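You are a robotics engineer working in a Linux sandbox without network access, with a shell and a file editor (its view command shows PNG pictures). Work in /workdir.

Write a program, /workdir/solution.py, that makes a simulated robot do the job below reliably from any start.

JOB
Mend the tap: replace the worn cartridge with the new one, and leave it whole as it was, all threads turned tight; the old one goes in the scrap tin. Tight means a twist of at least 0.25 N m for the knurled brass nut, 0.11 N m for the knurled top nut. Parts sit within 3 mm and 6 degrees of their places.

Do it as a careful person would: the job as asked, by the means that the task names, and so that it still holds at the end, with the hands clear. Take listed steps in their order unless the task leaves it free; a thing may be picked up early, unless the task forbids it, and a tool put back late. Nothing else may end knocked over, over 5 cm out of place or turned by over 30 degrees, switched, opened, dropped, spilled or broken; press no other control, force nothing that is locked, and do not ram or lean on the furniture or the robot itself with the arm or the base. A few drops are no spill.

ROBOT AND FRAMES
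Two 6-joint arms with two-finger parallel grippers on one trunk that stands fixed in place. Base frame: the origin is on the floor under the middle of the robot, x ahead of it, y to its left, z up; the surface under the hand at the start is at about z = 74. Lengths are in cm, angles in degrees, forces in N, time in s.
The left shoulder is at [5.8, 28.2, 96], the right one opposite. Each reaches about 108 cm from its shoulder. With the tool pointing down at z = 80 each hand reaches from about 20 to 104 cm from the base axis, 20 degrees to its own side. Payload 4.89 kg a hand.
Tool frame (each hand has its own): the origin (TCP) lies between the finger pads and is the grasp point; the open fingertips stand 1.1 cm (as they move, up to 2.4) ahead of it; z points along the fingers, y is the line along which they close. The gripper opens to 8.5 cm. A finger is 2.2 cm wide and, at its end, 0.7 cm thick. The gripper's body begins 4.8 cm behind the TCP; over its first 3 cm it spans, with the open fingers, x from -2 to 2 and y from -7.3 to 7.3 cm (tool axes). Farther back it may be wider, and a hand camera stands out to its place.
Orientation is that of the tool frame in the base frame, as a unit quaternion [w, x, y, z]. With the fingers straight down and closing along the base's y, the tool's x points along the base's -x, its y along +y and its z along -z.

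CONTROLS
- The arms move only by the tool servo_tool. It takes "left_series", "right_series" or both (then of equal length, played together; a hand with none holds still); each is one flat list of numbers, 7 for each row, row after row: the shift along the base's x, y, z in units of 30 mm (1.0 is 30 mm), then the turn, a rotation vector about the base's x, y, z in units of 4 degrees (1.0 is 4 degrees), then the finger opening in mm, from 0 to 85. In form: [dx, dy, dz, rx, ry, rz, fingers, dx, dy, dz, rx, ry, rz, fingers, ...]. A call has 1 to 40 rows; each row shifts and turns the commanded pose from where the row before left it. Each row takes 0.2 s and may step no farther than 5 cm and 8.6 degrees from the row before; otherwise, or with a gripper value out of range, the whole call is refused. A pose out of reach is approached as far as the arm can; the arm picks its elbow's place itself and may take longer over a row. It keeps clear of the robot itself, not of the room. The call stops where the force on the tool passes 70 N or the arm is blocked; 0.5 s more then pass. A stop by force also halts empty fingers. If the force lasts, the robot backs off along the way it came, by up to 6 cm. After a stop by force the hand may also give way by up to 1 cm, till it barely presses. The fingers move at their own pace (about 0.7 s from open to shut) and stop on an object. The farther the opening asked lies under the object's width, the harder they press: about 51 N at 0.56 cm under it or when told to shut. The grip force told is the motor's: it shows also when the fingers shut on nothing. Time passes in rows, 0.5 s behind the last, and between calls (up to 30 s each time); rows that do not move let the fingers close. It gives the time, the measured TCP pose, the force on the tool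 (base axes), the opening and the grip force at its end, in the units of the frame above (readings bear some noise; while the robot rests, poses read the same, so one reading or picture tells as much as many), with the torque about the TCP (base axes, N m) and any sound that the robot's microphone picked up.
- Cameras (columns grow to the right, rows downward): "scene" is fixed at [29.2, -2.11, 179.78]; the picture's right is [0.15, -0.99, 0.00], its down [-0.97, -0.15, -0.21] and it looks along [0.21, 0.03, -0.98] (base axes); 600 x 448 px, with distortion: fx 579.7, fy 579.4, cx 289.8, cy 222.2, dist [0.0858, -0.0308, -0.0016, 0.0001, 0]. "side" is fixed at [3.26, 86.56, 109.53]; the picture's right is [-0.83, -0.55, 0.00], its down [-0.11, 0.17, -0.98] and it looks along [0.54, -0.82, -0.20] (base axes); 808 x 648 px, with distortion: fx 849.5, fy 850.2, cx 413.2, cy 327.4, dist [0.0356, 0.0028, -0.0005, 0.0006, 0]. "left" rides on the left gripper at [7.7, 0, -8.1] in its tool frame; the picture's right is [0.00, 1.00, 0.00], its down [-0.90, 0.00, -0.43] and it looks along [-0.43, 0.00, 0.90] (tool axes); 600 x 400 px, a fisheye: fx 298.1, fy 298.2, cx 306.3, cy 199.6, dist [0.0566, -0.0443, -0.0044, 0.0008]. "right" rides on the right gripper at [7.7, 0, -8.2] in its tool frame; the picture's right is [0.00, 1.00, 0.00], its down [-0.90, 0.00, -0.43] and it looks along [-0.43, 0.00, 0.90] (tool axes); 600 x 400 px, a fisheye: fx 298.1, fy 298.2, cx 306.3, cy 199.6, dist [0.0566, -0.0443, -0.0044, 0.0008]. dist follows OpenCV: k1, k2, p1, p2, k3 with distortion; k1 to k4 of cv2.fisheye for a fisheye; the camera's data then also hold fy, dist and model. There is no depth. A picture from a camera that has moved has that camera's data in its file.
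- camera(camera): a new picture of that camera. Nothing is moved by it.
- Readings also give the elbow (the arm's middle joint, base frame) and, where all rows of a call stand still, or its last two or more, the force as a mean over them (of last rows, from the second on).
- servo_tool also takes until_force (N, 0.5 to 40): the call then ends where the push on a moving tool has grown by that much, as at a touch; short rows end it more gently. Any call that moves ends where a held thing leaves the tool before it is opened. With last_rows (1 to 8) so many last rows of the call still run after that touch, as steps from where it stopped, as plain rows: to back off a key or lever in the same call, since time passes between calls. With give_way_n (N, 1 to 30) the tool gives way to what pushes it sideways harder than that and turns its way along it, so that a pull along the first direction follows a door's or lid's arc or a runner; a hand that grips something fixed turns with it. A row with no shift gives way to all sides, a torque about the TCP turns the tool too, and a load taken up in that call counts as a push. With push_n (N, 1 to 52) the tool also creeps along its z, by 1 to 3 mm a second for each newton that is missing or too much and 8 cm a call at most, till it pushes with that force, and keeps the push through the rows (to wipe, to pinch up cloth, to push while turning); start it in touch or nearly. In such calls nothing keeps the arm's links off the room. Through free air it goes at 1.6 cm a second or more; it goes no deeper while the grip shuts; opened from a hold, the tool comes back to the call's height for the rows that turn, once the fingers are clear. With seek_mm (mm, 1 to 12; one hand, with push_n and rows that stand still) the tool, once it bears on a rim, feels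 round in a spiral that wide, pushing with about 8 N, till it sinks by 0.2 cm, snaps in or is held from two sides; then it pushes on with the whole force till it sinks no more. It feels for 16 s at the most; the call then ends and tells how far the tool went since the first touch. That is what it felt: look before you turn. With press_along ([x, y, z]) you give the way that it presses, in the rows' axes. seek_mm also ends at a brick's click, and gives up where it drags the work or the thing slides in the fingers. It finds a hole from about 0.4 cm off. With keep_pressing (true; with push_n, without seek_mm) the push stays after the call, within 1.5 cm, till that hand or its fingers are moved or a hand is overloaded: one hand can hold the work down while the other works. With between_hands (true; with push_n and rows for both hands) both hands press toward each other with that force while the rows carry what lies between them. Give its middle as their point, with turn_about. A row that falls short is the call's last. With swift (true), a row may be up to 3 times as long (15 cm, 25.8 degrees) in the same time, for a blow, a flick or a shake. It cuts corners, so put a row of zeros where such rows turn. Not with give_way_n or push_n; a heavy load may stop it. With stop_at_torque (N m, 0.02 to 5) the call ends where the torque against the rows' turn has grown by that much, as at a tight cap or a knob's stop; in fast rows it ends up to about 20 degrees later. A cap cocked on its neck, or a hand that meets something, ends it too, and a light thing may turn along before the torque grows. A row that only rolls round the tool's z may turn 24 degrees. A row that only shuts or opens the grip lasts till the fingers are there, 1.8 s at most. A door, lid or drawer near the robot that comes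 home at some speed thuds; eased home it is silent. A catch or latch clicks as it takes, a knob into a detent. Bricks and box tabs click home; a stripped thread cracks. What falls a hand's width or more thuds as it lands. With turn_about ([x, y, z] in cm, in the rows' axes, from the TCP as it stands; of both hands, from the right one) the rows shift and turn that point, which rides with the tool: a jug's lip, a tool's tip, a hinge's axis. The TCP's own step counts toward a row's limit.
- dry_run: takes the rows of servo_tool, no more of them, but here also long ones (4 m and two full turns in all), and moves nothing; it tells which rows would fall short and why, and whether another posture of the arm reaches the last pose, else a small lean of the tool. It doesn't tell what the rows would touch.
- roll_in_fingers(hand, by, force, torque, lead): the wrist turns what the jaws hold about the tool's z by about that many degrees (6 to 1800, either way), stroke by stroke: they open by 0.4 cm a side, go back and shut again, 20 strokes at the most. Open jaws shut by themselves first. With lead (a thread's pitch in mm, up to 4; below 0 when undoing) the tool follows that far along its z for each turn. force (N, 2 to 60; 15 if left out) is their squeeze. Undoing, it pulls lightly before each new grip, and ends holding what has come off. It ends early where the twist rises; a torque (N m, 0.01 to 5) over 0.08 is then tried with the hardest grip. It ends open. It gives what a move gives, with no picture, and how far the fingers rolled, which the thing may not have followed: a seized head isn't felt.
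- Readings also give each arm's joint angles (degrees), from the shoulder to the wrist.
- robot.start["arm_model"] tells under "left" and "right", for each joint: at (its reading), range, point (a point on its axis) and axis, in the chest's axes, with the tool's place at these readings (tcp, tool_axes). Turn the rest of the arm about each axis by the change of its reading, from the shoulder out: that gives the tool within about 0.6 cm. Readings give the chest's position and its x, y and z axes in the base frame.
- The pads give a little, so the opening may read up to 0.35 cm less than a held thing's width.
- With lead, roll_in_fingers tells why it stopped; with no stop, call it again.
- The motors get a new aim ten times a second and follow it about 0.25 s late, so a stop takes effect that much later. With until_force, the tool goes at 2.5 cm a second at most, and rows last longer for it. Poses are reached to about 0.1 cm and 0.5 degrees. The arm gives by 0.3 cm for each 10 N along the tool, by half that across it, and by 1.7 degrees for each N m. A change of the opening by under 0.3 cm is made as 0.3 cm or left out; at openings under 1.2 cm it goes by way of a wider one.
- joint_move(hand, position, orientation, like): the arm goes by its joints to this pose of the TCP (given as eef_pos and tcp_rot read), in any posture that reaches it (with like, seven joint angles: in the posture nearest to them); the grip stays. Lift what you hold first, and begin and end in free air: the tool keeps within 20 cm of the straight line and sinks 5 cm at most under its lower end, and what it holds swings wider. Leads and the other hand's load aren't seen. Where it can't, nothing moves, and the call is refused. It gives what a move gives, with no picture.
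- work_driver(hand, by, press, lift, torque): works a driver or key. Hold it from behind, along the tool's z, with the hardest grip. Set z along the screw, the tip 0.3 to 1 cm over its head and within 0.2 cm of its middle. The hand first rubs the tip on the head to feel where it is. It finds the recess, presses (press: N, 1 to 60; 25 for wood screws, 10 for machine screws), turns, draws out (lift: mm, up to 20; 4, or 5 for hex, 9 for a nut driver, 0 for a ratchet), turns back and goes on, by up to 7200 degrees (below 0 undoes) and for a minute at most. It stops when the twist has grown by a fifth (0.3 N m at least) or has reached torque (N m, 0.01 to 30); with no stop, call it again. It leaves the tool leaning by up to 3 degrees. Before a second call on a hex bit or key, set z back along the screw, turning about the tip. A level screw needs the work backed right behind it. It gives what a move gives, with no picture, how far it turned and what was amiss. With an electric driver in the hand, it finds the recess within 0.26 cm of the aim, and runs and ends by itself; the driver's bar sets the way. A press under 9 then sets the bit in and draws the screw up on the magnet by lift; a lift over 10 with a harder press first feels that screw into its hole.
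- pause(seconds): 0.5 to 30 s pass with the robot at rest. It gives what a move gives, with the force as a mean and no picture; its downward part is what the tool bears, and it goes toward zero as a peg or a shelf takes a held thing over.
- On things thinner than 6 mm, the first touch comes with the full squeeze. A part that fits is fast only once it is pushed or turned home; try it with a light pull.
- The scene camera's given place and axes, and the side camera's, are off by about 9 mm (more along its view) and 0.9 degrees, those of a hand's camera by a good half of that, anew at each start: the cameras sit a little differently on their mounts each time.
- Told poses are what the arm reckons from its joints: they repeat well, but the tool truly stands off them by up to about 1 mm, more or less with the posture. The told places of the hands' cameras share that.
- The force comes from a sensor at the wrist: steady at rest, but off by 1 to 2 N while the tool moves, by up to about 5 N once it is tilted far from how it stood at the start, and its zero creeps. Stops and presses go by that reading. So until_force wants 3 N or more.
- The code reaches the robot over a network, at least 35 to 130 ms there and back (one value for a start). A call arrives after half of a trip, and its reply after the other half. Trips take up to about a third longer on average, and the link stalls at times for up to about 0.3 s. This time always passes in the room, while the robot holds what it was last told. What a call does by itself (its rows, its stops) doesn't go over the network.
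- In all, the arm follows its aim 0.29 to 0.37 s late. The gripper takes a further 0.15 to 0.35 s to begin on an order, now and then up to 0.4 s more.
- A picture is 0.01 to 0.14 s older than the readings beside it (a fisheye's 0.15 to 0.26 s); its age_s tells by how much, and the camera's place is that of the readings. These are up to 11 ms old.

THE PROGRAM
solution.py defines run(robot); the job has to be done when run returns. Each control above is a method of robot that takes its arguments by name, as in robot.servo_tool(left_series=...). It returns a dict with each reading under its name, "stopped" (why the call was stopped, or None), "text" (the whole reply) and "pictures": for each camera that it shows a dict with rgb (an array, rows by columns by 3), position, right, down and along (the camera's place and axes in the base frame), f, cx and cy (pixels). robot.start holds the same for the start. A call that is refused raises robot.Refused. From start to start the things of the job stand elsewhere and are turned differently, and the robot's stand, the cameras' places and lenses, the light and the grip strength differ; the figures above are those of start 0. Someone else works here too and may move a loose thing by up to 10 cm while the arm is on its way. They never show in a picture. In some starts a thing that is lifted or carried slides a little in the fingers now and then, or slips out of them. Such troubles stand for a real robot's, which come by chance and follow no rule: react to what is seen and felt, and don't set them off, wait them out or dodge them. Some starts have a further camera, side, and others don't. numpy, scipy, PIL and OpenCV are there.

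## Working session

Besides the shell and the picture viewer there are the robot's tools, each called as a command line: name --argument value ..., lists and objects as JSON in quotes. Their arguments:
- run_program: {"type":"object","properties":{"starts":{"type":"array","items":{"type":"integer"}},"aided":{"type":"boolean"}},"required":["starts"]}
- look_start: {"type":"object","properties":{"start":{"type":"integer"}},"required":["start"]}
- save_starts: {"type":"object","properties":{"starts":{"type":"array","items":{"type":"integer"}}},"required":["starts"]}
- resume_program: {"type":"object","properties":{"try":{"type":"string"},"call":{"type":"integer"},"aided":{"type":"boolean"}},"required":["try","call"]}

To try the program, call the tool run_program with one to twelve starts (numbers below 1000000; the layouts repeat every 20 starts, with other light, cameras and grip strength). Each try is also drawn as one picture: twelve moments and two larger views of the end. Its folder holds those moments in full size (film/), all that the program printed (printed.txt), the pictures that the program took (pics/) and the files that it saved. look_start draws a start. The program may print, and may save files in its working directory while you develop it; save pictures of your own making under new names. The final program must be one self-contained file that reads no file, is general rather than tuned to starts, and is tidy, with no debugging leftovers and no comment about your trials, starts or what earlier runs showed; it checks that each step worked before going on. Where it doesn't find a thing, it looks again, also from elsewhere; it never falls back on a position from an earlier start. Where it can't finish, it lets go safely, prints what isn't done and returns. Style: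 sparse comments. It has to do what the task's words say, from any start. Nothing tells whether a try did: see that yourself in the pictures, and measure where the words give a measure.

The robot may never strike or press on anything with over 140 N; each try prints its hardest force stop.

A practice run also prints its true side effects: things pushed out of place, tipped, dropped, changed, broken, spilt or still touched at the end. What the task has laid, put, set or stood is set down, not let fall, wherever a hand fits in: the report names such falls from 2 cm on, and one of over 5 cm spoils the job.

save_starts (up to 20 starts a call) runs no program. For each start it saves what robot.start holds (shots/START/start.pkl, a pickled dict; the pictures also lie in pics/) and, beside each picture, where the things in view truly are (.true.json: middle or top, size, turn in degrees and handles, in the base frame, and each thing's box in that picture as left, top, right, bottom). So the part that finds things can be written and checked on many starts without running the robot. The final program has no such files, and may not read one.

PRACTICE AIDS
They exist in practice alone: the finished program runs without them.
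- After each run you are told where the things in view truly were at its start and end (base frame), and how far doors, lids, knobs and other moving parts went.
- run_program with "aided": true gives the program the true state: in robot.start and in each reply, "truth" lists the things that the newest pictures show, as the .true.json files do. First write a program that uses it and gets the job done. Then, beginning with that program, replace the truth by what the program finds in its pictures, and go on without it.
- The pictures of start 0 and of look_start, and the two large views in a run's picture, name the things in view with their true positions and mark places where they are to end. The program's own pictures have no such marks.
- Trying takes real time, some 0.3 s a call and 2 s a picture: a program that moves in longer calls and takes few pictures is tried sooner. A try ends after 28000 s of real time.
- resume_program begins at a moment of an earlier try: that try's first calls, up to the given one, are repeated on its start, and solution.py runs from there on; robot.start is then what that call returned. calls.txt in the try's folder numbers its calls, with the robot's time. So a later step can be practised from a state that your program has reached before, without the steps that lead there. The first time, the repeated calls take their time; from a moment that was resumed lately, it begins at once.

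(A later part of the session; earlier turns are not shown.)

```bash
cd /workdir && cat src/e_job.py
```

```text
class Worker:
    """The arm at the bench: getting about, looking, and moving loose parts."""

    def __init__(self, robot):
        self.robot = robot
        self.arms = [Arm(robot, side) for side in ("right", "left")]
        self.arm, self.bench, self.grasp = self.arms[0], None, None
        self.view_poses, self.old_views, self.fallen = [], [], set()

    # ---- getting about ----

    def margin(self, pose, opening=None, load=None, ignore=()):
        if opening is None:
            opening = self.grasp.width if self.grasp else self.arm.opening
        if load is None:
            load = self.grasp.load if self.grasp else ()
        return self.bench.clearance(self.arm.spheres(pose, opening, load), ignore)

    def sweep(self, path, enough, **options):
        """Least clearance along a path; the search ends once it is under `enough`."""
        poses = [path[0]]
        for a, b in zip(path, path[1:]):
            poses += list(np.linspace(a, b, int(max(norm(b[:3] - a[:3]) / 1.2, norm(b[3:] - a[3:]) / 8)) + 2)[1:])
        least = 3.0
        for pose in poses[::4] + poses:
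            least = min(least, self.margin(pose, **options))
            if least < enough:
                break
        return least

    def route(self, goal):
        start = self.arm.pose
        aside = np.array([*heading(bearing(goal - start) + 90), 0, 0, 0])
        paths = [[start, goal]]
        exits = [[[]] + [[backed(pose, 10)]] * bool(abs(pose[4]) > 10) for pose in (start, goal)]
        for rise, out, into in product((0, 2, 4, 7, 10, 14, 19, 25), *exits):
            first, last = ([pose, *extra] for pose, extra in ((start, out), (goal, into)))
            top = max(first[-1][2], last[-1][2]) + rise
            up, over = (self.within_reach(raised(pose, top - pose[2])) for pose in (first[-1], last[-1]))
            vias = [(up + over) / 2 + bow * aside for bow in (0, 6, -6, 12, -12, 20, -20)]
            vias += [via * [1, 1, 1, 1, 0] for via in vias if via[4]] + self.view_poses[:3]
            paths += [[*first, *a, via, *b, *last[::-1]] for via in vias for a in ([], [up]) for b in ([], [over])]
        paths.sort(key=lambda path: norm(np.diff(path, axis=0)[:, :3] * [1, 1, 1.5]).sum())
        ends = min(self.margin(start), self.margin(goal))
        for margin in np.unique(np.minimum((1.6, 0.6, 0.25), ends - 0.15))[::-1]:
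            for path in paths:
                if self.sweep(path, margin) >= margin:
                    return path[1:]
        raise Setback("there is no free way for the hand")

    def go(self, goal, trim=False):
        if self.margin(goal) < 0.1:
            raise Setback("the hand has no room where it should go")
        if self.arm.move(*self.route(goal), step=2.5 if self.grasp else 3.0, rest=2):
            raise Setback("the hand met something on its way")
        self.arm.trim(1 if trim else 4)
        self.check_grip()

    def within_reach(self, pose):
        """The pose, drawn toward the shoulder and tilted outward until the arm reaches it."""
        pose = np.array(pose, float)
        for _ in range(40):
            if self.arm.joints(pose) is not None:
                break
            pose += [*(-0.7 * heading(bearing(pose[:2] - self.arm.base[:2]))), 0, 0, 1.5]
        return pose

    def back_off(self):
        """Get the empty hand out of a tight spot, the way that leaves it most room."""
        arm = self.arm
        if self.margin(arm.pose) < 2.0 or arm.pose[2] < self.bench.table + HOVER:
            way = max((raised, backed), key=lambda way: sum(self.margin(way(arm.pose, by)) for by in (2, 4, HOVER)))
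            arm.move(way(arm.pose, HOVER), step=1.0)

    # ---- looking ----

    def find_tap(self):
        table = 74.0
        for arm in self.arms:
            arm.move(arm.at(z=table + 42))
        found, pairs = [], []
        for x, y, tilt in ((46, 16, 20), (50, 24, 35), (55, 14, 25), (42, 14, 0)):
            for arm in self.arms:
                arm.move([x, -y * arm.inward, table + 42, 0, tilt], rest=2)
            shots = [arm.look() for arm in self.arms]
            if not found:
                shots.append(Shot(self.robot.camera(camera="scene")["pictures"]["scene"]))
            found += [find_badge(shot, (72, 0), 40, table + TAP_HEIGHT) for shot in shots]
            pairs = [((a + b) / 2, first * second) for (a, first), (b, second) in combinations(found, 2)
                     if norm(a - b) < 4.5 and min(first, second) > 0.012]
            if any(score > 0.0025 for _, score in pairs):
                break
        if not pairs:
            raise Failed("the tap is not to be seen")
        return at_height(max(pairs, key=lambda pair: pair[1])[0], table)

    def overview(self, poses):
        self.arm.opening = 6.0
        shots = []
        for pose in poses:
            if self.bench:
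                self.go(pose)
            else:
                self.arm.move(pose, rest=2)
            shots.append(self.arm.look())
        return shots

    def map_bench(self, shots):
        bench = self.bench
        wood = bare_map(shots, bench.points, bench.table) > 0
        bench.bare = ndimage.binary_opening(ndimage.binary_closing(wood, np.ones((2, 2))))
        for thing, finder, put, least in (("leaflet", find_leaflet, bench.put_leaflet, 0.38),
                                          ("wall", find_wall, bench.put_wall, 0.24), ("tin", find_tin, bench.put_tin, 0.45)):
            centre, angle, score = finder(shots, bench.tap)
            note(finder.__name__, centre, angle, score)  # DEV
            if score > (least if thing == "tin" or thing in bench.places else least / 2):
                put(centre, angle)
            elif thing == "tin":
                bench.remove(thing)

    def set_up(self, tap, shots):
        self.bench = Bench(tap)
        self.map_bench(shots)
        place, score = follow(NEW, shots, standing(find_cartridge(shots, tap), tap[2]), 1.6, (1.2, 0.8))
        note("cartridge", place.at, score)  # DEV
        if score > GLIMPSED:
            self.bench.put(NEW, place)

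    def survey(self):
        tap = self.find_tap()
        spans = [norm(tap[:2] - arm.base[:2]) for arm in self.arms]
        if spans[0] > 87.3 and spans[1] < spans[0]:
            self.arms.reverse()
        self.arm, idle = self.arms
        idle.move([32, -48 * idle.inward, tap[2] + 42, 0, 0])
        self.view_poses = [self.within_reach([*(tap + offset), yaw, 5]) for *offset, yaw in VIEWS]
        shots = self.old_views = self.overview(self.view_poses)
        badges = [measure_badge(shot, tap, 4, tap[2] + TAP_HEIGHT) for shot in shots]
        tap[:2] = np.mean([b for b in badges if b is not None] or [tap[:2]], 0)
        self.set_up(tap, shots)

        close = []
        for dx, dy, dz, yaw in ((0, -9, 27, 0), (0, 0, 22.5, 60), (0, 0, 22.5, 120), (0, 0, 18.5, 120), (-3, -4, 20.5, 90),
                                (-2, -3, 19, 15), (0, 0, 18.5, 15), (0, 0, 21, 45)):
            pose = self.within_reach([*(tap + [dx, dy, dz]), yaw, 0])
            if self.margin(pose) > 0.8:
                self.go(pose)
                close.append(self.arm.look())
        for touched in (False, True):
            solved = calibrate(shots + close, tap, tap[2] + TAP_HEIGHT)
            if solved is None:
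                raise Setback("the top nut cannot be measured")
            self.arm.mount, tap[:2] = solved
            self.set_up(tap, shots)
            if not touched:
                tap[2] += self.feel(TAP_HEIGHT, 0.0)

    def refresh(self, needed):
        """Look the bench over, and find again each loose part that is not where it was."""
        bench = self.bench
        shots = self.overview(self.view_poses[:3])
        self.map_bench(shots)
        missing = [part for part in PARTS if part not in bench.places]
        for part in PARTS:
            if part not in missing and not bench.on_tap(part):
                score = follow(part, shots, bench.places[part], 0.4, (1.0,))[1]
                note("still", part.name, score)  # DEV
                if score < GLIMPSED:
                    bench.remove(part)
        for part in PARTS:
            if part not in bench.places:
                found = self.search(part, shots, part in missing and part is needed)
                if found is not None:
                    bench.put(part, found)
                elif part is needed:
                    raise Setback(f"the {part.name} is not to be seen")
        if all(part in bench.places for part in PARTS):
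            self.old_views[:len(shots)] = shots

    def can_see(self, pose, spot):
        sight = np.linspace(hand_frame(pose).apply(CAMERA), spot, 14)[:-2]
        loose = tuple(part for part in PARTS if not self.bench.on_tap(part) or spot[2] > self.bench.table + 4)
        return self.margin(pose) > 1.6 and self.bench.clearance(at_radius(sight, 1.1), loose) > 0

    def close_looks(self, spot):
        """Pictures of a spot from up to four sides."""
        self.arm.opening = 6.0
        shots = []
        for side in (-90, 0, 90, 165):
            poses = [np.array([*(spot - distance * attitude(side + turn, tilt)[:, 2]), side + turn, tilt])
                     for distance in (9, 13, 18, 24) for tilt in (20, 0, -20, 40) for turn in (0, 30, -30)]
            pose = next((pose for pose in poses if self.can_see(pose, spot)), None)
            if pose is not None:
                self.go(pose)
                shots.append(self.arm.look())
        return shots

    def inspect(self, part, rough, least=SEEN):
        """Exact place of a part that lies near the given one, or None."""
        bench = self.bench
        spot = at_height(rough.apply(middle(part)), bench.table)
        shots = self.close_looks(spot + [0, 0, 1.5])
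        spot[2] += TIN_FLOOR * bench.in_tin(spot)
        place, score = locate(part, shots, spot, 1.8, 0.2, hints=[rough]) if shots else (None, 0)
        if shots and score < 0.45:
            farther, better = locate(part, shots, spot, 5.4, 0.3)
            if better > max(score + 0.03, SEEN) and bench.admits(part, farther):
                place, score = farther, better
        note("inspect", part.name, spot, place and (place.at, place.axes[:, 2], place.turn), score)  # DEV
        if score < least - 0.04 * (part in CARTRIDGES) or not bench.admits(part, place):
            return None
        if place.lean > 6:
            return place
        floor = spot[2] if place.at[2] < spot[2] + 0.6 else place.at[2]
        last = place if part is HANDLE else bench.places.get(part, bench.former.get(part, place))
        return resting(part, at_height(place.apply(middle(part)), floor), last.turn)

    def suspects(self, part, shots):
        """Places where something new lies that could be the part, the likeliest first."""
        bench = self.bench
        points = grid(bench.points.mean((0, 1)), 42, 0.25)
        known = np.concatenate([cloud for thing, cloud in bench.clouds.items() if thing not in ("plate", "tin")])
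        change = changes(self.old_views, shots, at_height(points, bench.table + 1.0), known)
        change *= (norm(points - self.arm.base[:2]) < 100) & (points[..., 0] > bench.edge())
        change = ring_mean(change, 0.25, 0, thickness(part) / 2)
        found = []
        for _ in range(6):
            centre, strength = peak(change, points)
            if strength > 0.08:
                change[norm(points - centre) < 3.5] = 0
                place, score = locate(part, shots, at_height(centre, bench.table), 2.4, 0.3, (1.2,))
                note("suspect", part.name, centre, strength, place.at, place.lean, score)  # DEV
                if score > 0.2 and bench.admits(part, place):
                    found.append((score + 0.3 * min(strength, 0.5), place))
        return [place for _, place in sorted(found, key=lambda entry: -entry[0])[:2]]

    def search(self, part, shots, dropped):
        """Find a part on the bench or, if it was dropped, on the tap; adds further views to `shots` if needed."""
        bench = self.bench
        for views in (3, len(VIEWS)):
            shots += self.overview(self.view_poses[len(shots):views])
            candidates = self.suspects(part, shots)
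            if part in bench.former:
                candidates.append(bench.former[part])
            if part is NEW:
                candidates.append(standing(find_cartridge(shots, bench.tap), bench.table))
            for rough in candidates:
                place = self.inspect(part, rough)
                if place is not None:
                    return place
            if dropped and views == 3:
                close = self.close_looks(bench.tap + [0, 0, max(part.seat, 9) + 2.5])
                place, score = locate_perched(part, close, bench.tap) if close else (None, 0)
                note("perched", part.name, place and (place.at, place.lean, place.turn), score)  # DEV
                if score > SEEN:
                    return place
        for nook in bench.nooks():
            close = self.close_looks(nook + [0, 0, 1.5])
            rough, score = locate(part, close, nook, 4.5, 0.3) if close else (None, 0)
            note("nook", part.name, nook, rough and (rough.at, rough.lean), score)  # DEV
            place = self.inspect(part, rough) if score > GLIMPSED else None
            if place is not None:
                return place
        return None

    # ---- gripping ----

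    def check_grip(self):
        if self.grasp and abs(self.arm.gap - self.grasp.width) > 0.35:
            raise Setback(f"the {self.grasp.part.name} is not in the fingers as it should be")

    def grip(self, grasp, squeeze=0.7):
        self.arm.fingers(grasp.width - (0.45 if grasp.part is RING else squeeze))
        self.grasp, self.arm.loaded = grasp, True
        self.check_grip()

    def release(self, by=1.8):
        width = self.grasp.width
        self.grasp, self.arm.loaded = None, False
        self.arm.fingers(width + by)

    def close_in(self, *poses):
        """Bring the open hand round a part; nothing may be in its way."""
        if self.arm.move(*poses, step=0.5, until_force=7) and norm(self.arm.pose[:3] - poses[-1][:3]) > 0.25:
            raise Setback("the fingers met something on the way to a part")

    def lower(self, z, force=4.0, above=1.5, below=0.5, step=0.3):
        """Lower the hand till it bears; returns how far above z that was."""
        arm = self.arm
        if arm.pose[2] > z + above + 0.1:
            arm.move(arm.at(z=z + above), step=0.5, until_force=max(force, 6))
        if arm.move(arm.at(z=z - below), step=step, until_force=force) and arm.pose[2] > z + 0.3:
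            arm.move(arm.at(z=z - below), step=step / 2, until_force=force)
        return arm.read("eef_pos")[2] - z

    def feel(self, height, opening):
        """Touch the top of the tap with the fingertips; returns how far it stands above the given height."""
        arm, z = self.arm, self.bench.table + height + fingertips(opening)
        if norm(arm.pose[:2] - self.bench.tap[:2]) > 0.5 or abs(arm.opening - opening) > 0.1:
< truncated lines 302-552 >
...open; False if that cannot be done."""
        bench = self.bench
        place, options = bench.places[part], []
        for gain, way in bench.escapes(part, self.arm.base):
            rolls = 45 < place.lean < 135 and abs(way @ place.axes[:, 2]) < 0.9 * norm(way)
            options += [(gain, self.shove, way), (gain * (0.15 if rolls else 0.9), self.drag, way)]
        for _, method, way in sorted(options, key=lambda option: -option[0]):
            if method(part, way):
                bench.put(part, place.nudged(0.7 * way))
                self.arm.move(backed(self.arm.pose, 6), step=1.0)
                return True
        return False

    def rearrange(self, part, turn=0.0, in_tin=False):
        """Move a loose part, in as many steps as it takes, into the tin or to where it stands upright and free."""
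        bench = self.bench
        for moves in range(8):
            place = self.inspect(part, bench.places[part], (SEEN + GLIMPSED) / 2)
            if place is None:
                bench.remove(part)
                raise Setback(f"the {part.name} is not where it was")
            bench.put(part, place)
            if moves and (bench.in_tin(bench.clouds[part]) if in_tin else self.plain_grasp(part, place)):
                return
            if not (in_tin and self.tip_up(part, place, turn, in_tin)
                    or part is HANDLE and place.lean > 135 and self.turn_over(place)
                    or self.tip_up(part, place, turn)
                    or self.make_room(part) or self.slide_out(part)):
                break
        raise Setback(f"the hand cannot get at the {part.name}")

    def take(self, part, yaws=YAWS):
        """Pick up a standing part from straight above, after a last look; False if there is no room for that."""
        known = self.bench.places[part]
        grasp = self.plain_grasp(part, known, yaws)
        if grasp is None:
            return False
        self.arm.opening = grasp.opening
        self.go(raised(grasp.pose, HOVER))
        place, score = follow(part, [self.arm.look()], known, 1.6)
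        note("see", part.name, place.at, place.turn, score)  # DEV
        if score < SEEN:
            self.bench.remove(part)
            raise Setback(f"the {part.name} is not where it was")
        self.bench.put(part, place)
        if norm(place.at - known.at) > 0.6:
            raise Setback(f"the {part.name} has shifted")
        self.pick(Grasp(part, place, grip_pose(part, place, grasp.pose[3] + wrap(place.turn - known.turn))))
        return True


class Job(Worker):
    """The steps of the repair."""

    # ---- threads ----

    def twist(self, count=1):
        readings = [self.arm.read("wrist_torque")[2]]
        for _ in range(count - 1):
            self.arm.send([self.arm.row()])
            readings.append(self.arm.read("wrist_torque")[2])
        return float(np.mean(readings))

    def new_stroke(self, z, yaw):
        """Let go of a nut, turn the hand back and grip again; returns the torque sensor's zero."""
        arm, grasp = self.arm, self.grasp
        self.release(1.0)
        arm.move(arm.at(yaw=yaw), arm.at(z=z, yaw=yaw))
        arm.trim()
        if grasp.part is TOP_NUT: self.snap("stroke", grasp.part)  # DEV
        zero = self.twist()
        self.grip(grasp)
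        return zero

    def comes_free(self):
        arm = self.arm
        start, before = arm.pose.copy(), arm.read("eef_pos")[2]
        arm.move(arm.at(z=before + 0.4), rest=1)
        if arm.read("eef_pos")[2] > before + 0.25:
            return True
        arm.move(start)
        return False

    def unscrew(self, part, low, high):
        arm, base = self.arm, self.arm.pose[2]
        for turned in np.arange(high - low, 2200, high - low):
            if arm.move(arm.at(yaw=high)):
                break
            self.check_grip()
            if turned >= 700 and self.comes_free():
                return
            self.new_stroke(base + part.pitch * min(turned / 360, 3), low)
        raise Setback(f"the {part.name} does not come off")

    def tighten(self, part, low, high):
        """Run a nut down its thread, the last part in short steps, till the wrist feels that it is tight."""
        arm, base = self.arm, self.bench.table + part.seat + part.hold + 3 * part.pitch
        if abs(arm.pose[2] - base) > 0.2:
            self.new_stroke(base, high)
        zeros, turned, twist, slow = [self.twist(2)], 0.0, 0.0, False
        arm.move(arm.at(z=arm.pose[2] - 0.12))
        while turned < 1500:
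            before = arm.pose[3]
            if slow or turned > 1030:
                arm.move(arm.at(yaw=before - (3 if twist > 0.3 * part.twist else 6)), rest=1)
            else:
                goal = arm.at(yaw=max(low, before - (1040 - turned)))
                slow = bool(arm.move(goal, turn_step=16, rest=1, stop_at_torque=max(0.8 * part.twist, 0.2)))
            turned += before - arm.pose[3]
            twist = self.twist() - np.median(zeros[-5:])
            note("twist", part.name, turned, twist, arm.force, float(arm.read("grip_force")), slow)  # DEV
            if twist > part.twist and self.twist(3) - np.median(zeros[-5:]) > 0.9 * part.twist:
                return
            if slow and abs(twist) < 0.2 * part.twist:
                slow = False
            if arm.pose[3] < low + 3:
                zeros.append(self.new_stroke(base - part.pitch * min(turned / 360, 3), high))
        raise Setback(f"the {part.name} does not tighten")

    # ---- taking apart ----

    def pull_off(self, part):
        arm, bench = self.arm, self.bench
        place = bench.places[part]
        arm.opening = part.width + 1.8
        screwed = part.pitch and norm(place.at[:2] - bench.tap[:2]) < 0.4
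        if screwed:
            yaw, high = self.stroke_range(arm.opening)
        else:
            yaw = self.tap_yaw(arm.opening, 15, wrap(place.turn + 180) + HANDLE_GRIPS if part is HANDLE else YAWS)
        grasp = Grasp(part, place, grip_pose(part, place, yaw))
        hover = raised(grasp.pose, max(bench.table + TAP_HOVER - grasp.pose[2], 3.0) + (part in CARTRIDGES))
        self.go(hover, trim=True)
        self.close_in(grasp.pose)
        self.grip(grasp)
        if screwed:
            self.unscrew(part, yaw, high)
        self.snap("gripped", part)  # DEV
        arm.move(arm.at(z=arm.pose[2] + 1.8), step=0.3)
        note("pulled", part.name, arm.force, arm.gap)  # DEV
        self.check_grip()
        bench.remove(part)
        arm.move(arm.at(z=hover[2]), step=1.2)
        self.check_grip()

    def take_off(self, part):
        if self.bench.on_tap(part):
            self.pull_off(part)
            self.park()
        elif 45 < self.bench.places[part].lean < 135:
            self.rearrange(part)

    def scrap(self, part):
        bench = self.bench
        for _ in range(4):
            if "tin" not in bench.places:
                raise Setback("the scrap tin is not to be seen")
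            if bench.on_tap(part):
                self.pull_off(part)
                self.park(in_tin=True)
            elif not bench.in_tin(bench.clouds[part]):
                self.rearrange(part, in_tin=True)
            elif part in self.fallen:
                self.fallen.remove(part)
                self.tip_up(part, bench.places[part], 0.0, in_tin=True)
            else:
                return
            self.refresh(part)
        raise Setback("the worn cartridge is not in the scrap tin")

    # ---- putting together ----

    def read_lug(self):
        """Look straight down on the new cartridge, and note which way its lug points; False if that fails."""
        arm, bench = self.arm, self.bench
        arm.opening = 4.2
        centre = bench.places[NEW].at[:2]
        poses = [np.array([*(centre + 7.4 * heading(yaw)), bench.table + height, yaw, 0])
                 for height in (12.5, 15, 18.5) for yaw in sorted(YAWS[::2], key=lambda yaw: abs(yaw - 30))]
        for pose in [pose for pose in poses if self.margin(pose) > 1.3][:3]:
            self.go(pose)
            shot = arm.look()
            place, score = follow(NEW, [shot], bench.places[NEW], 1.0)
            found = find_lug(shot, place.at, bench.table + SHOULDER)
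            note("lug", place.at, score, found)  # DEV
            if found:
                bench.put(NEW, standing(found[0], bench.table, found[1]))
                return True
        return False

    def fetch(self, part):
        """Take a part so that it can go on the tap the way round that it belongs."""
        bench = self.bench
        self.take_off(part)
        at_tap = np.array([yaw for yaw in YAWS[1:-1] if self.tap_room(part.width + 1.8, yaw) > 1.0])
        for _ in range(5):
            known = part is not NEW or (self.plain_grasp(NEW, bench.places[NEW]) and self.read_lug())
            turn = wrap(180 - bench.places[part].turn)
            if known and not part.pitch and self.take(part, wrap(at_tap - turn)):
                return
            if part is not NEW and self.take(part):
                return
            self.rearrange(part, turn * (part is NEW))
        raise Setback(f"the {part.name} cannot be taken the right way round")

    def slide(self):
        """How far the held part has slid down in the fingers."""
        grasp, pose = self.grasp, self.arm.measured()
        shots, place = [self.arm.look()], grasp.place_at(pose)
        rough, _ = scan(grasp.part, shots, place, at_height(np.zeros((23, 2)), np.linspace(-1.8, 0.4, 23)))
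        drop = place.at[2] - refine(grasp.part, shots, rough, FREE[[2]])[0].at[2]
        note("slide", grasp.part.name, drop, refine(grasp.part, shots, rough, FREE[[2]])[1])  # DEV
        return drop if drop > 0.25 else 0.0

    def ease_on(self, z):
        """Lower the held part to a height, trying round about where it catches on an edge."""
        arm, aim = self.arm, self.arm.pose.copy()
        slack = 0.32 + 1.3 * self.slide()
        tries = [(0, 0, 0)] + [(*(radius * heading(angle)), turn) for radius, first in ((0.12, 0), (0.22, 30))
                               for angle, turn in zip(first + np.array([0, 180, 60, 240, 120, 300]), (0, 0, 3, -3, -3, 3))]
        for dx, dy, turn in tries:
            if dx or dy:
                arm.move(raised(arm.pose, 0.5))
                arm.move([aim[0] + dx, aim[1] + dy, arm.pose[2], aim[3] + turn, 0], rest=1)
                arm.trim()
            miss = self.lower(z, 6.0, above=0.5 + slack, below=0.4)
            note("ease", self.grasp.part.name, dx, dy, turn, miss)  # DEV
            self.check_grip()
            if miss < slack:
                arm.pose[:2] = aim[:2]
                if arm.pose[2] < z + miss - 0.08:
                    arm.move(arm.at(z=z + miss - 0.05))
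                return
        arm.move(arm.at(z=aim[2]), step=1.2)
        raise Setback(f"the {self.grasp.part.name} does not go on")

    def press_home(self, part, face, opening):
        """Push a part down with the fingertips on one of its faces; returns how far it still stands proud."""
        arm, z = self.arm, self.bench.table + part.seat + face + fingertips(opening)
        self.release(1.0)
        arm.move(arm.at(z=z + 3.5))
        arm.fingers(opening)
        arm.trim()
        for forces in ((32,), (28, 46)):
            self.lower(z, above=2.5, below=0.3)
            for force in forces:
                arm.push(force)
            note("pushed", part.name, arm.pose[2] - z, arm.force)  # DEV
            arm.move(raised(arm.pose, 1.2))
            arm.trim()
            proud = self.feel(part.seat + face, opening)
            note("proud", part.name, proud)  # DEV
            if proud < 0.07:
                break
        return proud

    def put_on(self, part):
        arm, bench = self.arm, self.bench
        self.fetch(part)
        yaw = wrap(arm.pose[3] + 180 - self.grasp.place_at(arm.pose).turn)
        if part.pitch:
            low, yaw = self.stroke_range(self.grasp.opening)
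        elif part in (DOME, RING) and self.tap_room(self.grasp.opening, yaw) < 0.9:
            yaw = self.tap_yaw(self.grasp.opening, arm.pose[3])
        self.go(raised(self.over_tap(yaw), part is NEW), trim=True)
        home = bench.table + part.seat + part.hold
        self.ease_on(home + (3.2 if part is NEW else 3 * part.pitch))
        bench.put(part, bench.seat(part))
        if part is NEW:
            self.lower(home, 15, below=0.2)
            proud = self.press_home(part, NECK_TOP, 1.6)
        elif part is DOME:
            proud = self.press_home(part, part.height, 2.9)
        elif part.pitch:
            self.tighten(part, low, yaw)
            self.release()
            arm.move(raised(arm.pose, 3))
            opening = 0.0 if part is TOP_NUT else 2.9
            arm.fingers(opening)
            proud = self.feel(part.seat + part.height, opening)
        else:
            proud = 0.0
            self.release()
        note("fitted", part.name, proud)  # DEV
        arm.move(arm.at(z=bench.table + TAP_HOVER))
        self.snap("after", part)  # DEV
        if proud > 0.25:
            bench.put(part, bench.seat(part).nudged((0, 0, proud)))
            raise Setback(f"the {part.name} does not sit home")

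    # ---- the whole job ----

    def recover(self):
        """Set down what is still held, and get the hand clear."""
        arm, grasp = self.arm, self.grasp
        if grasp and (abs(arm.gap - grasp.width) > 0.35 or grasp.part in self.bench.places):
            self.fallen.add(grasp.part)
            self.release(1.0)
        if self.grasp:
            self.park()
        if self.bench:
            self.back_off()

    def attempt(self, step, *parts):
        for again in range(7):
            try:
                if again:
                    self.recover()
                if parts:
                    self.refresh(*parts)
                return step(*parts)
            except Setback as setback:
                print(f"trying again: {setback}")
                note("SETBACK", setback)  # DEV
        raise Failed("too many setbacks")

    def steps(self):
        return ([("look the bench over", self.survey)]
                + [(f"take off the {part.name}", self.take_off, part) for part in STACK]
                + [("put the worn cartridge in the scrap tin", self.scrap, WORN)]
                + [(f"fit the {part.name}", self.put_on, part) for part in (NEW, *reversed(STACK))]
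                + [("check the scrap tin", self.scrap, WORN)])


def run(robot):
    job = Job(robot)
    steps = job.steps()
    try:
        while steps:
            note("STEP", steps[0][0])  # DEV
            job.attempt(*steps[0][1:])
            steps.pop(0)
        print("The tap is mended.")
    except (Failed, robot.Refused) as trouble:
        note("FAILED", trouble)  # DEV
        print(f"Stopped: {trouble}. Not done: {'; '.join(step[0] for step in steps)}.")
        with suppress(Setback, robot.Refused):
            job.recover()
```

```bash
cd /workdir && sed -n 296,560p src/e_job.py
```

```text
        return arm.read("eef_pos")[2] - z

    def feel(self, height, opening):
        """Touch the top of the tap with the fingertips; returns how far it stands above the given height."""
        arm, z = self.arm, self.bench.table + height + fingertips(opening)
        if norm(arm.pose[:2] - self.bench.tap[:2]) > 0.5 or abs(arm.opening - opening) > 0.1:
            arm.opening = opening
            self.go(self.over_tap(self.tap_yaw(opening, arm.pose[3])), trim=True)
        return self.lower(z, above=1.0, below=1.2, step=0.15)

    # ---- room at the tap ----

    def over_tap(self, yaw):
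        return np.array([*self.bench.tap[:2], self.bench.table + TAP_HOVER, yaw, 0])

    def tap_room(self, opening, yaw):
        stack = tuple(thing for thing in self.bench.places if self.bench.on_tap(thing))
        return self.sweep([raised(self.over_tap(yaw), -8), self.over_tap(yaw)], 0, opening=opening, load=(), ignore=stack)

    def tap_yaw(self, opening, wish, choices=YAWS):
        rooms = [self.tap_room(opening, yaw) for yaw in choices]
        best = np.argmax(np.minimum(rooms, 1.5) - np.abs(np.array(choices) - wish) / 90)
        if rooms[best] < 0.2:
            raise Setback("the hand has no room at the tap")
        return choices[best]

    def stroke_range(self, opening):
        """Lowest and highest yaw of a turning stroke that stays clear of everything."""
        rooms = np.minimum([self.tap_room(opening, yaw) for yaw in YAWS], 1.2)
        options = [(rooms[i:i + n + 1].min(), YAWS[i], YAWS[i + n]) for n in (8, 6, 4) for i in range(len(YAWS) - n)]
        room, low, high = max(options, key=lambda o: o[0] + (o[2] - o[1]) / 100 - abs(o[1] + o[2] - 120) / 2000)
        if room < 0.2:
            raise Setback("the hand has no room to turn at the tap")
        return low, high

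    # ---- loose parts ----

    def access(self, grasp, ways):
        """Give a grasp the first of the ways out that is free; returns the room on it."""
        ignore = (grasp.part,)
        if self.margin(grasp.pose, grasp.width, (), ignore) < 0.15:
            return 0.0
        least = min(0.3, self.margin(grasp.pose, grasp.width, grasp.load, ignore) - 0.15)
        for grasp.opening in (grasp.width + 1.8, grasp.width + 0.9):
            for grasp.way in ways if self.margin(grasp.pose, grasp.opening, (), ignore) > 0.3 else ():
                path = [grasp.pose] + [shifted(grasp.pose, shift) for shift in grasp.way]
                room = self.sweep(path, 0.3, opening=grasp.opening, load=(), ignore=ignore)
                if room > 0.3 and self.sweep(path, least, opening=grasp.width, load=grasp.load, ignore=ignore) >= least:
                    return room
        return 0.0

    def plain_grasp(self, part, place, yaws=YAWS):
        """The best way of taking a standing part from straight above, or None."""
        if part is HANDLE:
            yaws = wrap(place.turn + 180) + HANDLE_GRIPS
        grasps = [Grasp(part, place, grip_pose(part, place, yaw)) for yaw in yaws]
        rooms = [self.access(grasp, [grasp.way]) for grasp in grasps]
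        merits = [min(room, 1.5) - abs(yaw - 30) / 120 if room else -9 for room, yaw in zip(rooms, yaws)]
        return grasps[np.argmax(merits)] if place.lean < 6 and any(rooms) else None

    def odd_grasps(self, part, place, goal):
        """Ways to take a part however it lies, each with the tilt that brings its lean to `goal`."""
        top, found = place.axes[:, 2], []
        yaws = YAWS if top[2] ** 2 > 0.96 else [wrap(bearing(top) + turn) for turn in (0, 180)]
        if part is HANDLE:
            yaws = [yaw for yaw in np.r_[yaws, place.turn, wrap(place.turn + 180)] if abs(wrap(yaw - place.turn, 180)) < 31]
        for yaw, tilt in product(yaws, np.arange(-60, 61, 7.5)):
            lean = np.degrees(np.arctan2(-top[:2] @ heading(yaw), top[2]))
            final = min((wrap(tilt + end - lean) for end in (goal, -goal)), key=abs)
            if abs(final) > 61 or (abs(final - tilt) < 30 and tilt % 15):
                continue
            if place.lean < 25:
                grasp = Grasp(part, place, grip_pose(part, place, yaw, tilt))
            else:
                grasp = Grasp(part, place, pinch_pose(part, place, yaw, tilt, final), thickness(part))
            room = self.access(grasp, ways_out(grasp.pose))
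            if room:
                found.append((min(room, 1.2) - (tilt ** 2 + final ** 2) / 2000 - len(grasp.way) / 4, grasp, final))
        return [entry[1:] for entry in sorted(found, key=lambda entry: -entry[0])]

    def spare_grasps(self, part, place):
        """Ways to move a part just as it lies: by the neck, by the lever, or by its two faces."""
        lying, tilts = 45 < place.lean < 135, range(-45, 46, 15)
        if lying and part in CARTRIDGES:
            point, width, yaw, tilts = place.apply([0, 0, 5.5]), part.width, bearing(place.axes[:, 2]), [0]
        elif lying and part is not DOME:
            point, width, yaw = place.apply([0, 0, part.height / 2]) + [0, 0, 0.5], part.height, bearing(place.axes[:, 2]) + 90
        elif part is HANDLE:
            point, width, yaw = place.apply([5, 0, 0.9]), 2 * lever_half(4.5), place.turn
        else:
            return []
        poses = [backed(np.array([*(point + [0, 0, finger_drop(tilt) - 0.6]), wrap(yaw + turn), tilt]), fingertips(width))
                 for tilt in sorted(tilts, key=abs) for turn in (0, 180)]
        grasps = [Grasp(part, place, pose, width) for pose in poses]
        return [(grasp, grasp.pose[4]) for grasp in grasps if self.access(grasp, ways_out(grasp.pose))]

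    def parking(self, grasp, tilt, wish, in_tin=False):
        """A pose in which a part can be set down on bare wood or in the tin, or None."""
        bench, part = self.bench, grasp.part
        room = bench.room()
        yaws = sorted(YAWS[::2], key=lambda yaw: abs(yaw - wish) + abs(yaw - 30) / 2)
        over_origin = [grasp.pose_over(np.zeros(3), yaw, tilt) for yaw in yaws]
        space = 4.5 if grasp.place_at(over_origin[0]).lean < 6 else 9.0
        spots = bench.tin_spots() if in_tin else bench.free_spots(max(part.width / 2, 1.9), space)
        for least, spot, pose in product((1.3, 0.5), spots, over_origin):
            pose = shifted(pose, spot)
            options = dict(opening=grasp.opening, load=grasp.load, ignore=(part,))
            if self.arm.joints(raised(pose, 12 * least)) is None or self.margin(pose, **options) < least:
                continue
            place = grasp.place_at(pose)
            points = place.apply(shape(part))
            fits = bench.in_tin(points) if in_tin else room[bench.cells(points)].min() > 1.4
            if fits and self.sweep([pose, raised(pose, HOVER)], least, **options) >= least:
                if in_tin or self.is_handy(part, place):
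                    return pose
        return None

    def is_handy(self, part, place):
        """Whether a part in this place could be taken, or tipped further toward upright."""
        if place.lean < 6:
            return self.plain_grasp(part, place) is not None
        if part is HANDLE and place.lean > 135:
            return bool(self.hub_grasps(place))
        return bool(self.odd_grasps(part, place, 90 * (place.lean > 135)))

    def hub_grasps(self, place):
        """Ways to take the upturned handle with the hand leaning away from its lever."""
        grasps = [Grasp(HANDLE, place, pinch_pose(HANDLE, place, wrap(place.turn + 180 * (tilt < 0)), tilt, tilt))
                  for tilt in (-45, 45, -35, 35)]
        return [grasp for grasp in grasps if self.access(grasp, ways_out(grasp.pose))]

    def pick(self, grasp, squeeze=0.7):
        arm, path = self.arm, [shifted(grasp.pose, shift) for shift in grasp.way]
        arm.opening = grasp.opening
        self.go(path[-1], trim=True)
        self.close_in(*path[-2::-1], grasp.pose)
        self.bench.remove(grasp.part)
        self.grip(grasp, squeeze)
        self.snap("gripped", grasp.part)  # DEV
        arm.move(*path, step=1.2)
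        self.check_grip()

    def set_down(self, pose):
        arm, grasp = self.arm, self.grasp
        self.go(raised(pose, 3.5))
        self.snap("carried", grasp.part)  # DEV
        miss = self.lower(pose[2], below=0.8)
        note("set down", grasp.part.name, pose, miss)  # DEV
        if miss > (4.2 if grasp.part is HANDLE else 2.1):
            arm.move(raised(pose, HOVER))
            self.bench.put(f"something at {pose[:2].round()}", standing(pose, self.bench.table), cylinder(3, 0, 3))
            raise Setback(f"something is in the way of the {grasp.part.name}")
        self.release()
        self.bench.put(grasp.part, grasp.place_at(pose))
        self.fallen.discard(grasp.part)
        arm.move(raised(pose, HOVER), step=1.5)

    def park(self, in_tin=False):
        """Set down what the hand holds, the way up that it was taken."""
        pose = self.parking(self.grasp, self.grasp.pose[4], self.arm.pose[3], in_tin)
        if pose is None and in_tin:
            return self.park()
        if pose is None:
            raise Setback(f"there is no free place for the {self.grasp.part.name}")
        self.set_down(pose)

    def tip_up(self, part, place, turn, in_tin=False):
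        """Move a loose part to a better place, tipping it toward upright on the way; False if there is no room."""
        goals = [0] if place.lean < 45 else [0, 90] if place.lean < 135 else [180] if part is HANDLE else [90, 180]
        for goal in [*goals, None]:
            for grasp, tilt in (self.spare_grasps(part, place) if goal is None else self.odd_grasps(part, place, goal))[:4]:
                pose = self.parking(grasp, tilt, grasp.pose[3] + turn, in_tin)
                if pose is not None:
                    note("rearrange", part.name, goal, grasp.pose, grasp.way, pose)  # DEV
                    self.pick(grasp)
                    self.set_down(pose)
                    return True
        return False

    def turn_over(self, place):
        """Stand the upturned handle on the tip of its lever and swing the hub down about that tip."""
        for grasp in self.hub_grasps(place):
            yaw, tilt = grasp.pose[3], grasp.pose[4] - np.copysign(90, grasp.pose[4])
            upright = standing((0, 0), 0, place.turn + 180)
            final = Grasp(HANDLE, upright, pinch_pose(HANDLE, upright, yaw, tilt, tilt))
            pose = self.parking(final, tilt, yaw)
            if pose is None:
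                continue
            lever = final.place_at(pose).axes[:, 0] * [1, 1, 0]
            swing = [LEVER_TIP * (np.sin(angle) * lever + [0, 0, 1 - np.cos(angle)]) for angle in np.radians(range(8, 73, 8))]
            start = grasp.pose_over(final.place_at(pose).at + LEVER_TIP * lever, *pose[3:])
            if self.sweep([raised(start, 3.5), start, *(shifted(start, -way) for way in swing)], 0.3, opening=grasp.opening) < 0.3:
                continue
            note("flip", grasp.pose, grasp.way, start, pose)  # DEV
            self.pick(grasp, 0.3)
            self.go(raised(start, 3.5))
            self.snap("carried", HANDLE)  # DEV
            miss = self.lower(start[2], 6.0, below=1.5)
            start = raised(self.arm.pose, -0.15)
            self.arm.move(*(shifted(start, -way) for way in swing), until_force=30)
            note("swung", miss, self.arm.pose - start, self.arm.force, self.arm.gap)  # DEV
            self.snap("swung", HANDLE)  # DEV
            self.release()
            self.bench.put(HANDLE, final.place_at(pose))
            self.arm.move(raised(self.arm.pose, HOVER), step=1.5)
            return True
        return False

    def make_room(self, part):
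        """Move away a loose part that lies close to this one; False if there is none to be had."""
        bench = self.bench
        for other in bench.neighbours(part, 5.0):
            if self.take(other):
                bench.reserve(part, 5.5)
                self.park()
                return True
        return False

    def reach_in(self, poses, way, opening, part, above=0.0):
        """Take the fingertips to, or above, the first of the poses from which they can move some way; returns it."""
        for pose in poses:
            entry, end = raised(pose, above), shifted(pose, way)
            if (self.sweep([entry, backed(entry, 6)], 0.2, opening=opening) > 0.2
                    and self.sweep([pose, end, backed(end, 6)], 0.3, opening=opening, ignore=(part,)) > 0.3):
                self.arm.opening = opening
                self.go(backed(entry, 6), trim=True)
                self.close_in(entry)
                return pose
        return None

    def shove(self, part, way):
        """Push a part along the table with the shut fingers behind it; False if there is no room for that."""
        arm, place = self.arm, self.bench.places[part]
        for tips, gap in push_points(part, place, way):
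            travel = way * (1 + gap / norm(way))
            pose = self.reach_in(fingertip_poses([tips], 0.0), travel, 0.0, part)
            if pose is not None:
                note("shove", part.name, place.at, place.axes[:, 2], pose, way, gap)  # DEV
                arm.move(shifted(pose, travel), step=0.4, until_force=10)
                return True
        return False

    def drag(self, part, way):
        """Draw a part along the table with the fingertips on top of it; False if there is no room for that."""
        arm, place = self.arm, self.bench.places[part]
        for tops, opening in drag_points(part, place):
            pose = self.reach_in(fingertip_poses(tops, opening), way, opening, part, 1.0)
            if pose is not None:
                note("drag", part.name, place.at, place.axes[:, 2], pose, way)  # DEV
                self.lower(pose[2], below=0.8, step=0.15)
                arm.move(raised(arm.pose, -0.1), rest=1)
                arm.move(shifted(arm.pose, way), step=0.4, until_force=15)
                return True
        return False

    def slide_out(self, part):
        """Slide a part that the fingers cannot get round toward the open; False if that cannot be done."""
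        bench = self.bench
        place, options = bench.places[part], []
        for gain, way in bench.escapes(part, self.arm.base):
            rolls = 45 < place.lean < 135 and abs(way @ place.axes[:, 2]) < 0.9 * norm(way)
            options += [(gain, self.shove, way), (gain * (0.15 if rolls else 0.9), self.drag, way)]
        for _, method, way in sorted(options, key=lambda option: -option[0]):
            if method(part, way):
                bench.put(part, place.nudged(0.7 * way))
```

```bash
cd /workdir && cat src/a_base.py src/c_arm.py
```

```text
"""Replace the worn cartridge of a mixer tap.

Lengths are in cm, angles in degrees. A hand pose is [x, y, z, yaw, tilt]: at yaw 0 the fingers
close along y with the camera on the robot's side; tilt swings the fingers away from the camera.
"""
from collections import namedtuple
from contextlib import suppress
from functools import cache
from itertools import combinations, product

import cv2
import numpy as np
from scipy import ndimage
from scipy.optimize import least_squares, minimize
from scipy.spatial import cKDTree
from scipy.spatial.transform import Rotation

# seat: underside above the table when fitted; hold: grasp point above the underside;
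# profile: (radius, height) round the section, with a corner at each hole or change of colour;
# twist: torque to tighten to (N m)
Part = namedtuple("Part", "name width height seat hold profile pitch twist", defaults=(0.0, 0.0))
TOP_NUT = Part("top nut", 2.5, 1.5, 12.9, 2.55,
               ((0, 0), (0.35, 0), (1.22, 0), (1.22, 1.38), (1.1, 1.5), (0.82, 1.5), (0, 1.5)), 0.10, 0.19)
HANDLE = Part("handle", 4.0, 1.8, 11.1, 2.45, ((0, 0), (2, 0), (2, 1.65), (1.85, 1.8), (0, 1.8)))
DOME = Part("dome", 5.4, 3.05, 7.85, 2.65,
            ((0, 0), (2.5, 0), (2.7, 0), (2.7, 2.0), (2.6, 2.45), (2.3, 2.85), (1.8, 3.05), (1.32, 3.05), (0, 3.05)))
BRASS_NUT = Part("brass nut", 4.75, 2.1, 8.0, 2.5,
                 ((0, 0), (2.05, 0), (2.37, 0), (2.37, 2.1), (1.25, 2.1), (0, 2.1)), 0.15, 0.40)
RING = Part("pressure ring", 3.3, 1.0, 8.8, 2.55, ((0, 0), (1.27, 0), (1.65, 0), (1.65, 1), (1.27, 1), (0, 1)))
WORN = Part("worn cartridge", 2.4, 9.3, 4.5, 7.1,
            ((0, 0), (1.75, 0), (1.75, 4.25), (1.2, 4.25), (1.2, 6.6), (0.5, 6.6), (0.5, 8), (0.25, 8), (0.25, 9.3), (0, 9.3)))
NEW = WORN._replace(name="new cartridge")
STACK, CARTRIDGES = (TOP_NUT, HANDLE, DOME, BRASS_NUT, RING), (NEW, WORN)
PARTS = CARTRIDGES + STACK
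TAP_HEIGHT = 14.4
BADGE = 0.82
SHOULDER, NECK_TOP = 4.3, 6.7
LEVER, LEVER_TIP = (0.63, 1.47), 8.5
TIN_FLOOR = 0.35

CAMERA = (7.7, 0, -8.2)
HOVER, TAP_HOVER = 6.5, 18.2
YAWS = np.arange(-180.0, 181.0, 15.0)
HANDLE_GRIPS = np.array([0, -15, 15, -28, 28])
VIEWS = ((-14, 16, 38, 0), (-14, -2, 38, 0), (-8, -16, 36, 0), (2, -14, 36, 75), (-20, -22, 36, 0))
SEEN, GLIMPSED = 0.36, 0.27


class Failed(Exception):
    """The job cannot be finished."""


class Setback(Exception):
    """Something is not as expected; the step can be tried again after a fresh look."""


def attitude(yaw, tilt=0.0):
    cy, sy, ct, st = np.cos(np.radians(yaw)), np.sin(np.radians(yaw)), np.cos(np.radians(tilt)), np.sin(np.radians(tilt))
    return np.array([[-cy * ct, -sy, cy * st], [-sy * ct, cy, sy * st], [-st, 0.0, -ct]])


def heading(angle):
    angle = np.radians(angle)
    return np.stack([np.cos(angle), np.sin(angle)], -1)


def bearing(v):
    return np.degrees(np.arctan2(v[1], v[0]))


def wrap(angle, period=360.0):
    return (angle + period / 2) % period - period / 2


def norm(v):
    return np.linalg.norm(v, axis=-1)


def at_height(xy, z):
    xy = np.asarray(xy, float)
    return np.concatenate([xy[..., :2], np.broadcast_to(z, xy.shape[:-1])[..., None]], -1)


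def grid(centre, half, step):
    """Points of a square patch, indexed [x, y]."""
    ticks = np.arange(-round(half / step), round(half / step) + 1) * step
    return np.stack(np.meshgrid(centre[0] + ticks, centre[1] + ticks, indexing="ij"), -1)


class Shot:
    """A picture with its camera; `mount` corrects the camera's told place (cm) and axes (rad)."""

    def __init__(self, data, mount=None):
        self.rgb = np.asarray(data["rgb"])[..., :3]
        self.told_place = np.array(data["position"], float)
        self.told_axes = np.column_stack([data["right"], data["down"], data["along"]]).astype(float)
        self.K = np.array([[data["f"], 0, data["cx"]], [0, data.get("fy", data["f"]), data["cy"]], [0, 0, 1.0]])
        self.fisheye = data.get("model") == "fisheye"
        self.dist = np.array(data.get("dist", np.zeros(5)), float)
        self.correct(np.zeros(6) if mount is None else mount)
        self.edge_map = cache(lambda blur: edge_map(self, blur))

    def correct(self, mount):
        self.place = self.told_place + self.told_axes @ mount[:3]
        self.axes = self.told_axes @ Rotation.from_rotvec(mount[3:]).as_matrix()

    def project(self, points):
        c = (np.asarray(points, float) - self.place) @ self.axes
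        r = np.maximum(np.hypot(c[..., 0], c[..., 1]), 1e-9)
        angle, k = np.arctan2(r, c[..., 2]), self.dist
        if self.fisheye:
            t = angle ** 2
            uv = c[..., :2] * (angle * (1 + t * (k[0] + t * (k[1] + t * (k[2] + t * k[3])))) / r)[..., None]
        else:
            x, y = np.moveaxis(c[..., :2] / np.maximum(c[..., 2:], 1e-3), -1, 0)
            t = x * x + y * y
            gain = 1 + t * (k[0] + t * (k[1] + t * k[4]))
            uv = np.stack([x * gain + 2 * k[2] * x * y + k[3] * (t + 2 * x * x),
                           y * gain + k[2] * (t + 2 * y * y) + 2 * k[3] * x * y], -1)
        pixels = uv * self.K.diagonal()[:2] + self.K[:2, 2]
        return np.where((angle < (1.0 if self.fisheye else 0.75))[..., None], pixels, -99.0)

    def rays(self, pixels):
        undistort = cv2.fisheye.undistortPoints if self.fisheye else cv2.undistortPoints
        xy = undistort(np.array(pixels, float).reshape(-1, 1, 2), self.K, self.dist).reshape(np.shape(pixels))
        return at_height(xy, 1.0) @ self.axes.T

    def on_plane(self, pixels, z):
        ray = self.rays(pixels)
        return self.place + ray * ((z - self.place[2]) / ray[..., 2:])

    def sample(self, points, image=None):
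        """Values of the picture, or of a map of its size, at points in space; 0 outside of it."""
        pixels = self.project(points).astype(np.float32)
        image = np.asarray(self.rgb if image is None else image, np.float32)
        flat = pixels.reshape(-1, 2)
        block = np.pad(flat, ((0, -len(flat) % 1024), (0, 0))).reshape(-1, 1024, 2)
        values = cv2.remap(image, block, None, cv2.INTER_LINEAR)
        return values.reshape(-1, *image.shape[2:])[:len(flat)].reshape(pixels.shape[:-1] + image.shape[2:])


class Arm:
    """One arm: its commanded pose, its moves and its shape."""

    def __init__(self, robot, side):
        self.robot, self.side, self.reply = robot, side, robot.start
        self.inward = 1.0 if side == "right" else -1.0
        self.base = np.array(robot.start["chest position"]) + robot.start["arm_model"][side]["point"][0]
        self.mount, self.loaded = np.zeros(6), False
        self.pose = np.zeros(5)
        self.pose = self.measured()
        self.opening = min(self.gap, 8.5)

    def read(self, name):
        return np.array(self.reply[f"{self.side}_{name}"], float)

    @property
    def gap(self):
        return float(self.read("finger_gap"))

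    @property
    def force(self):
        return self.read("mean force" if f"{self.side}_mean force" in self.reply else "ft_force")

    @property
    def axes(self):
        w, x, y, z = self.read("tcp_rot")
        return Rotation.from_quat([x, y, z, w]).as_matrix()

    def measured(self):
        axes = self.axes
        yaw = self.pose[3] + wrap(bearing(axes[:, 1]) - 90 - self.pose[3])
        return np.array([*self.read("eef_pos"), yaw, np.degrees(np.arctan2(-axes[2, 0], -axes[2, 2]))])

    def row(self, shift=(0, 0, 0), turn=(0, 0, 0)):
        return [*(np.array(shift) / 3), *(np.array(turn) / 4), 10 * self.opening]

    def rows_to(self, goal, step=3.0, turn_step=8.0):
        start, change = self.pose, np.array(goal, float) - self.pose
        if norm(change[:3]) > 1e-6 or abs(change[4]) > 1e-6:
            turn_step = min(turn_step, 8.0)
        count = int(np.ceil(max(norm(change[:3]) / step, norm(change[3:]) / turn_step) - 1e-6))
        turns = [attitude(*(start + change * i / max(count, 1))[3:]) for i in range(count + 1)]
        self.pose = start + change
        return [self.row(change[:3] / count, Rotation.from_matrix(b @ a.T).as_rotvec(degrees=True))
                for a, b in zip(turns, turns[1:])]

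    def send(self, rows, **options):
        """Play rows; returns why they were stopped, if they were."""
        for i in range(0, len(rows), 40):
            series = [float(value) for row in rows[i:i + 40] for value in row]
            self.reply = self.robot.servo_tool(**{f"{self.side}_series": series}, **options)
            stopped = self.reply["stopped"]
            if stopped:
                now = self.measured()
                self.pose = np.where(np.abs(now - self.pose) > [0.2, 0.2, 0, 1, 1], now, self.pose)
                return stopped
        return None

    def move(self, *goals, step=3.0, turn_step=22.0, rest=0, **options):
        rows = []
        for goal in goals:
            leg = self.rows_to(goal, step, turn_step)
            rows += [self.row()] * bool(rows and leg) + leg
        stopped = self.send(rows + [self.row()] * rest, **options)
        if stopped and "left the tool" in stopped:
            if self.loaded:
                raise Setback("it slipped out of the fingers")
            return self.move(goals[-1], step=step, turn_step=turn_step, rest=rest, **options)
        return stopped

    def at(self, z=None, yaw=None):
        pose = self.pose.copy()
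        pose[2:4] = pose[2] if z is None else z, pose[3] if yaw is None else yaw
        return pose

    def trim(self, slack=1.0):
        """Take out what the hand stands off its commanded pose."""
        for _ in range(2):
            shift = self.pose[:3] - self.read("eef_pos")
            turn = Rotation.from_matrix(attitude(*self.pose[3:]) @ self.axes.T).as_rotvec(degrees=True)
            if norm(shift) < 0.07 * slack and norm(turn) < 0.6 * slack:
                return
            if norm(shift) > 1.5 or norm(turn) > 6:
                raise Setback("the hand did not get where it was sent")
            self.send([self.row(0.7 * shift, 0.7 * turn), self.row()])

    def push(self, force):
        self.send([self.row()] * 12, push_n=force)
        self.pose[2] = self.read("eef_pos")[2]

    def fingers(self, opening):
        self.opening = float(np.clip(opening, 0, 8.5))
        self.send([self.row()])

    def look(self):
        return Shot(self.robot.camera(camera=self.side)["pictures"][self.side], self.mount)

    def joints(self, pose):
        """Centres of shoulder, elbow and wrist joints, or None where the pose is out of easy reach."""
        along = attitude(*pose[3:])[:, 2]
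        wrist = pose[:3] - 24.2 * along
        span = norm((wrist - self.base)[:2])
        if span < 30:
            return None
        pan = bearing(wrist - self.base) - self.inward * np.degrees(np.arcsin(13.4 / span))
        out, side = at_height(heading(pan), 0.0), at_height(heading(pan + 90), 0.0)
        bend = np.cross(along, side)
        middle = wrist - 10 * bend / norm(bend)
        first = middle - 12.7 * self.inward * side
        shoulder = self.base + 0.7 * self.inward * side
        reach = norm(first - shoulder)
        if not 30 < reach < 80.6 or abs(pose[3] - pan) > 168:
            return None
        line = (first - shoulder) / reach
        run = (42.5 ** 2 - 39.2 ** 2 + reach ** 2) / (2 * reach)
        return shoulder, shoulder + run * line + np.sqrt(42.5 ** 2 - run ** 2) * np.cross(line, side), first, middle, wrist

    def spheres(self, pose, opening, load=()):
        """Spheres [x, y, z, radius] that cover hand, load and forearm; None where out of reach."""
        joints = self.joints(pose)
        if joints is None:
            return None
        _, elbow, first, middle, wrist = joints
        half, tip = opening / 2, fingertips(opening)
        finger = [(x, half + 0.35, tip - z, 0.5) for x in (-0.7, 0.7) for z in (0.45, 1.3, 2.2, 3.1)]
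        finger += [(0, half + 0.9, tip - 4.6, 1.4), (0, half + 1.6, tip - 6.3, 1.6), (0, 4.2 + 0.3 * half, -6.2, 1.8)]
        finger += [(x, y, z, 0.9) for x in (-1.2, 1.2) for y, z in ((half + 0.7, tip - 6), (half / 2 + 1, -6))]
        hand = finger + [(x, -y, z, r) for x, y, z, r in finger]
        hand += [(x, y, -z, 2.4) for x in (-2.7, 2.2) for y in (-2, 2) for z in (10.2, 13)]
        hand += [(0, 0, -z, 4.2) for z in (9.3, 15, 18, 21)] + [(8.0, 0, -9.0, 2.2), (5.5, 0, -11, 1.5), *load]
        hand = np.array(hand)
        hand[:, :3] = pose[:3] + hand[:, :3] @ attitude(*pose[3:]).T
        links = np.concatenate([np.linspace(wrist, middle + 0.3 * (middle - wrist), 4), np.linspace(middle, first, 3),
                                np.linspace(first, elbow, 9)])
        return np.concatenate([hand, at_radius(links, 5.2)])


def at_radius(points, radius):
    return np.column_stack([points, np.full(len(points), radius)])


def fingertips(opening):
    """How far the fingertips stand ahead of the grasp point."""
    return float(np.interp(opening, [0, 2.4, 4.1, 5.4, 7.0, 8.5], [2.4, 2.33, 2.2, 2.0, 1.65, 1.1]))
```

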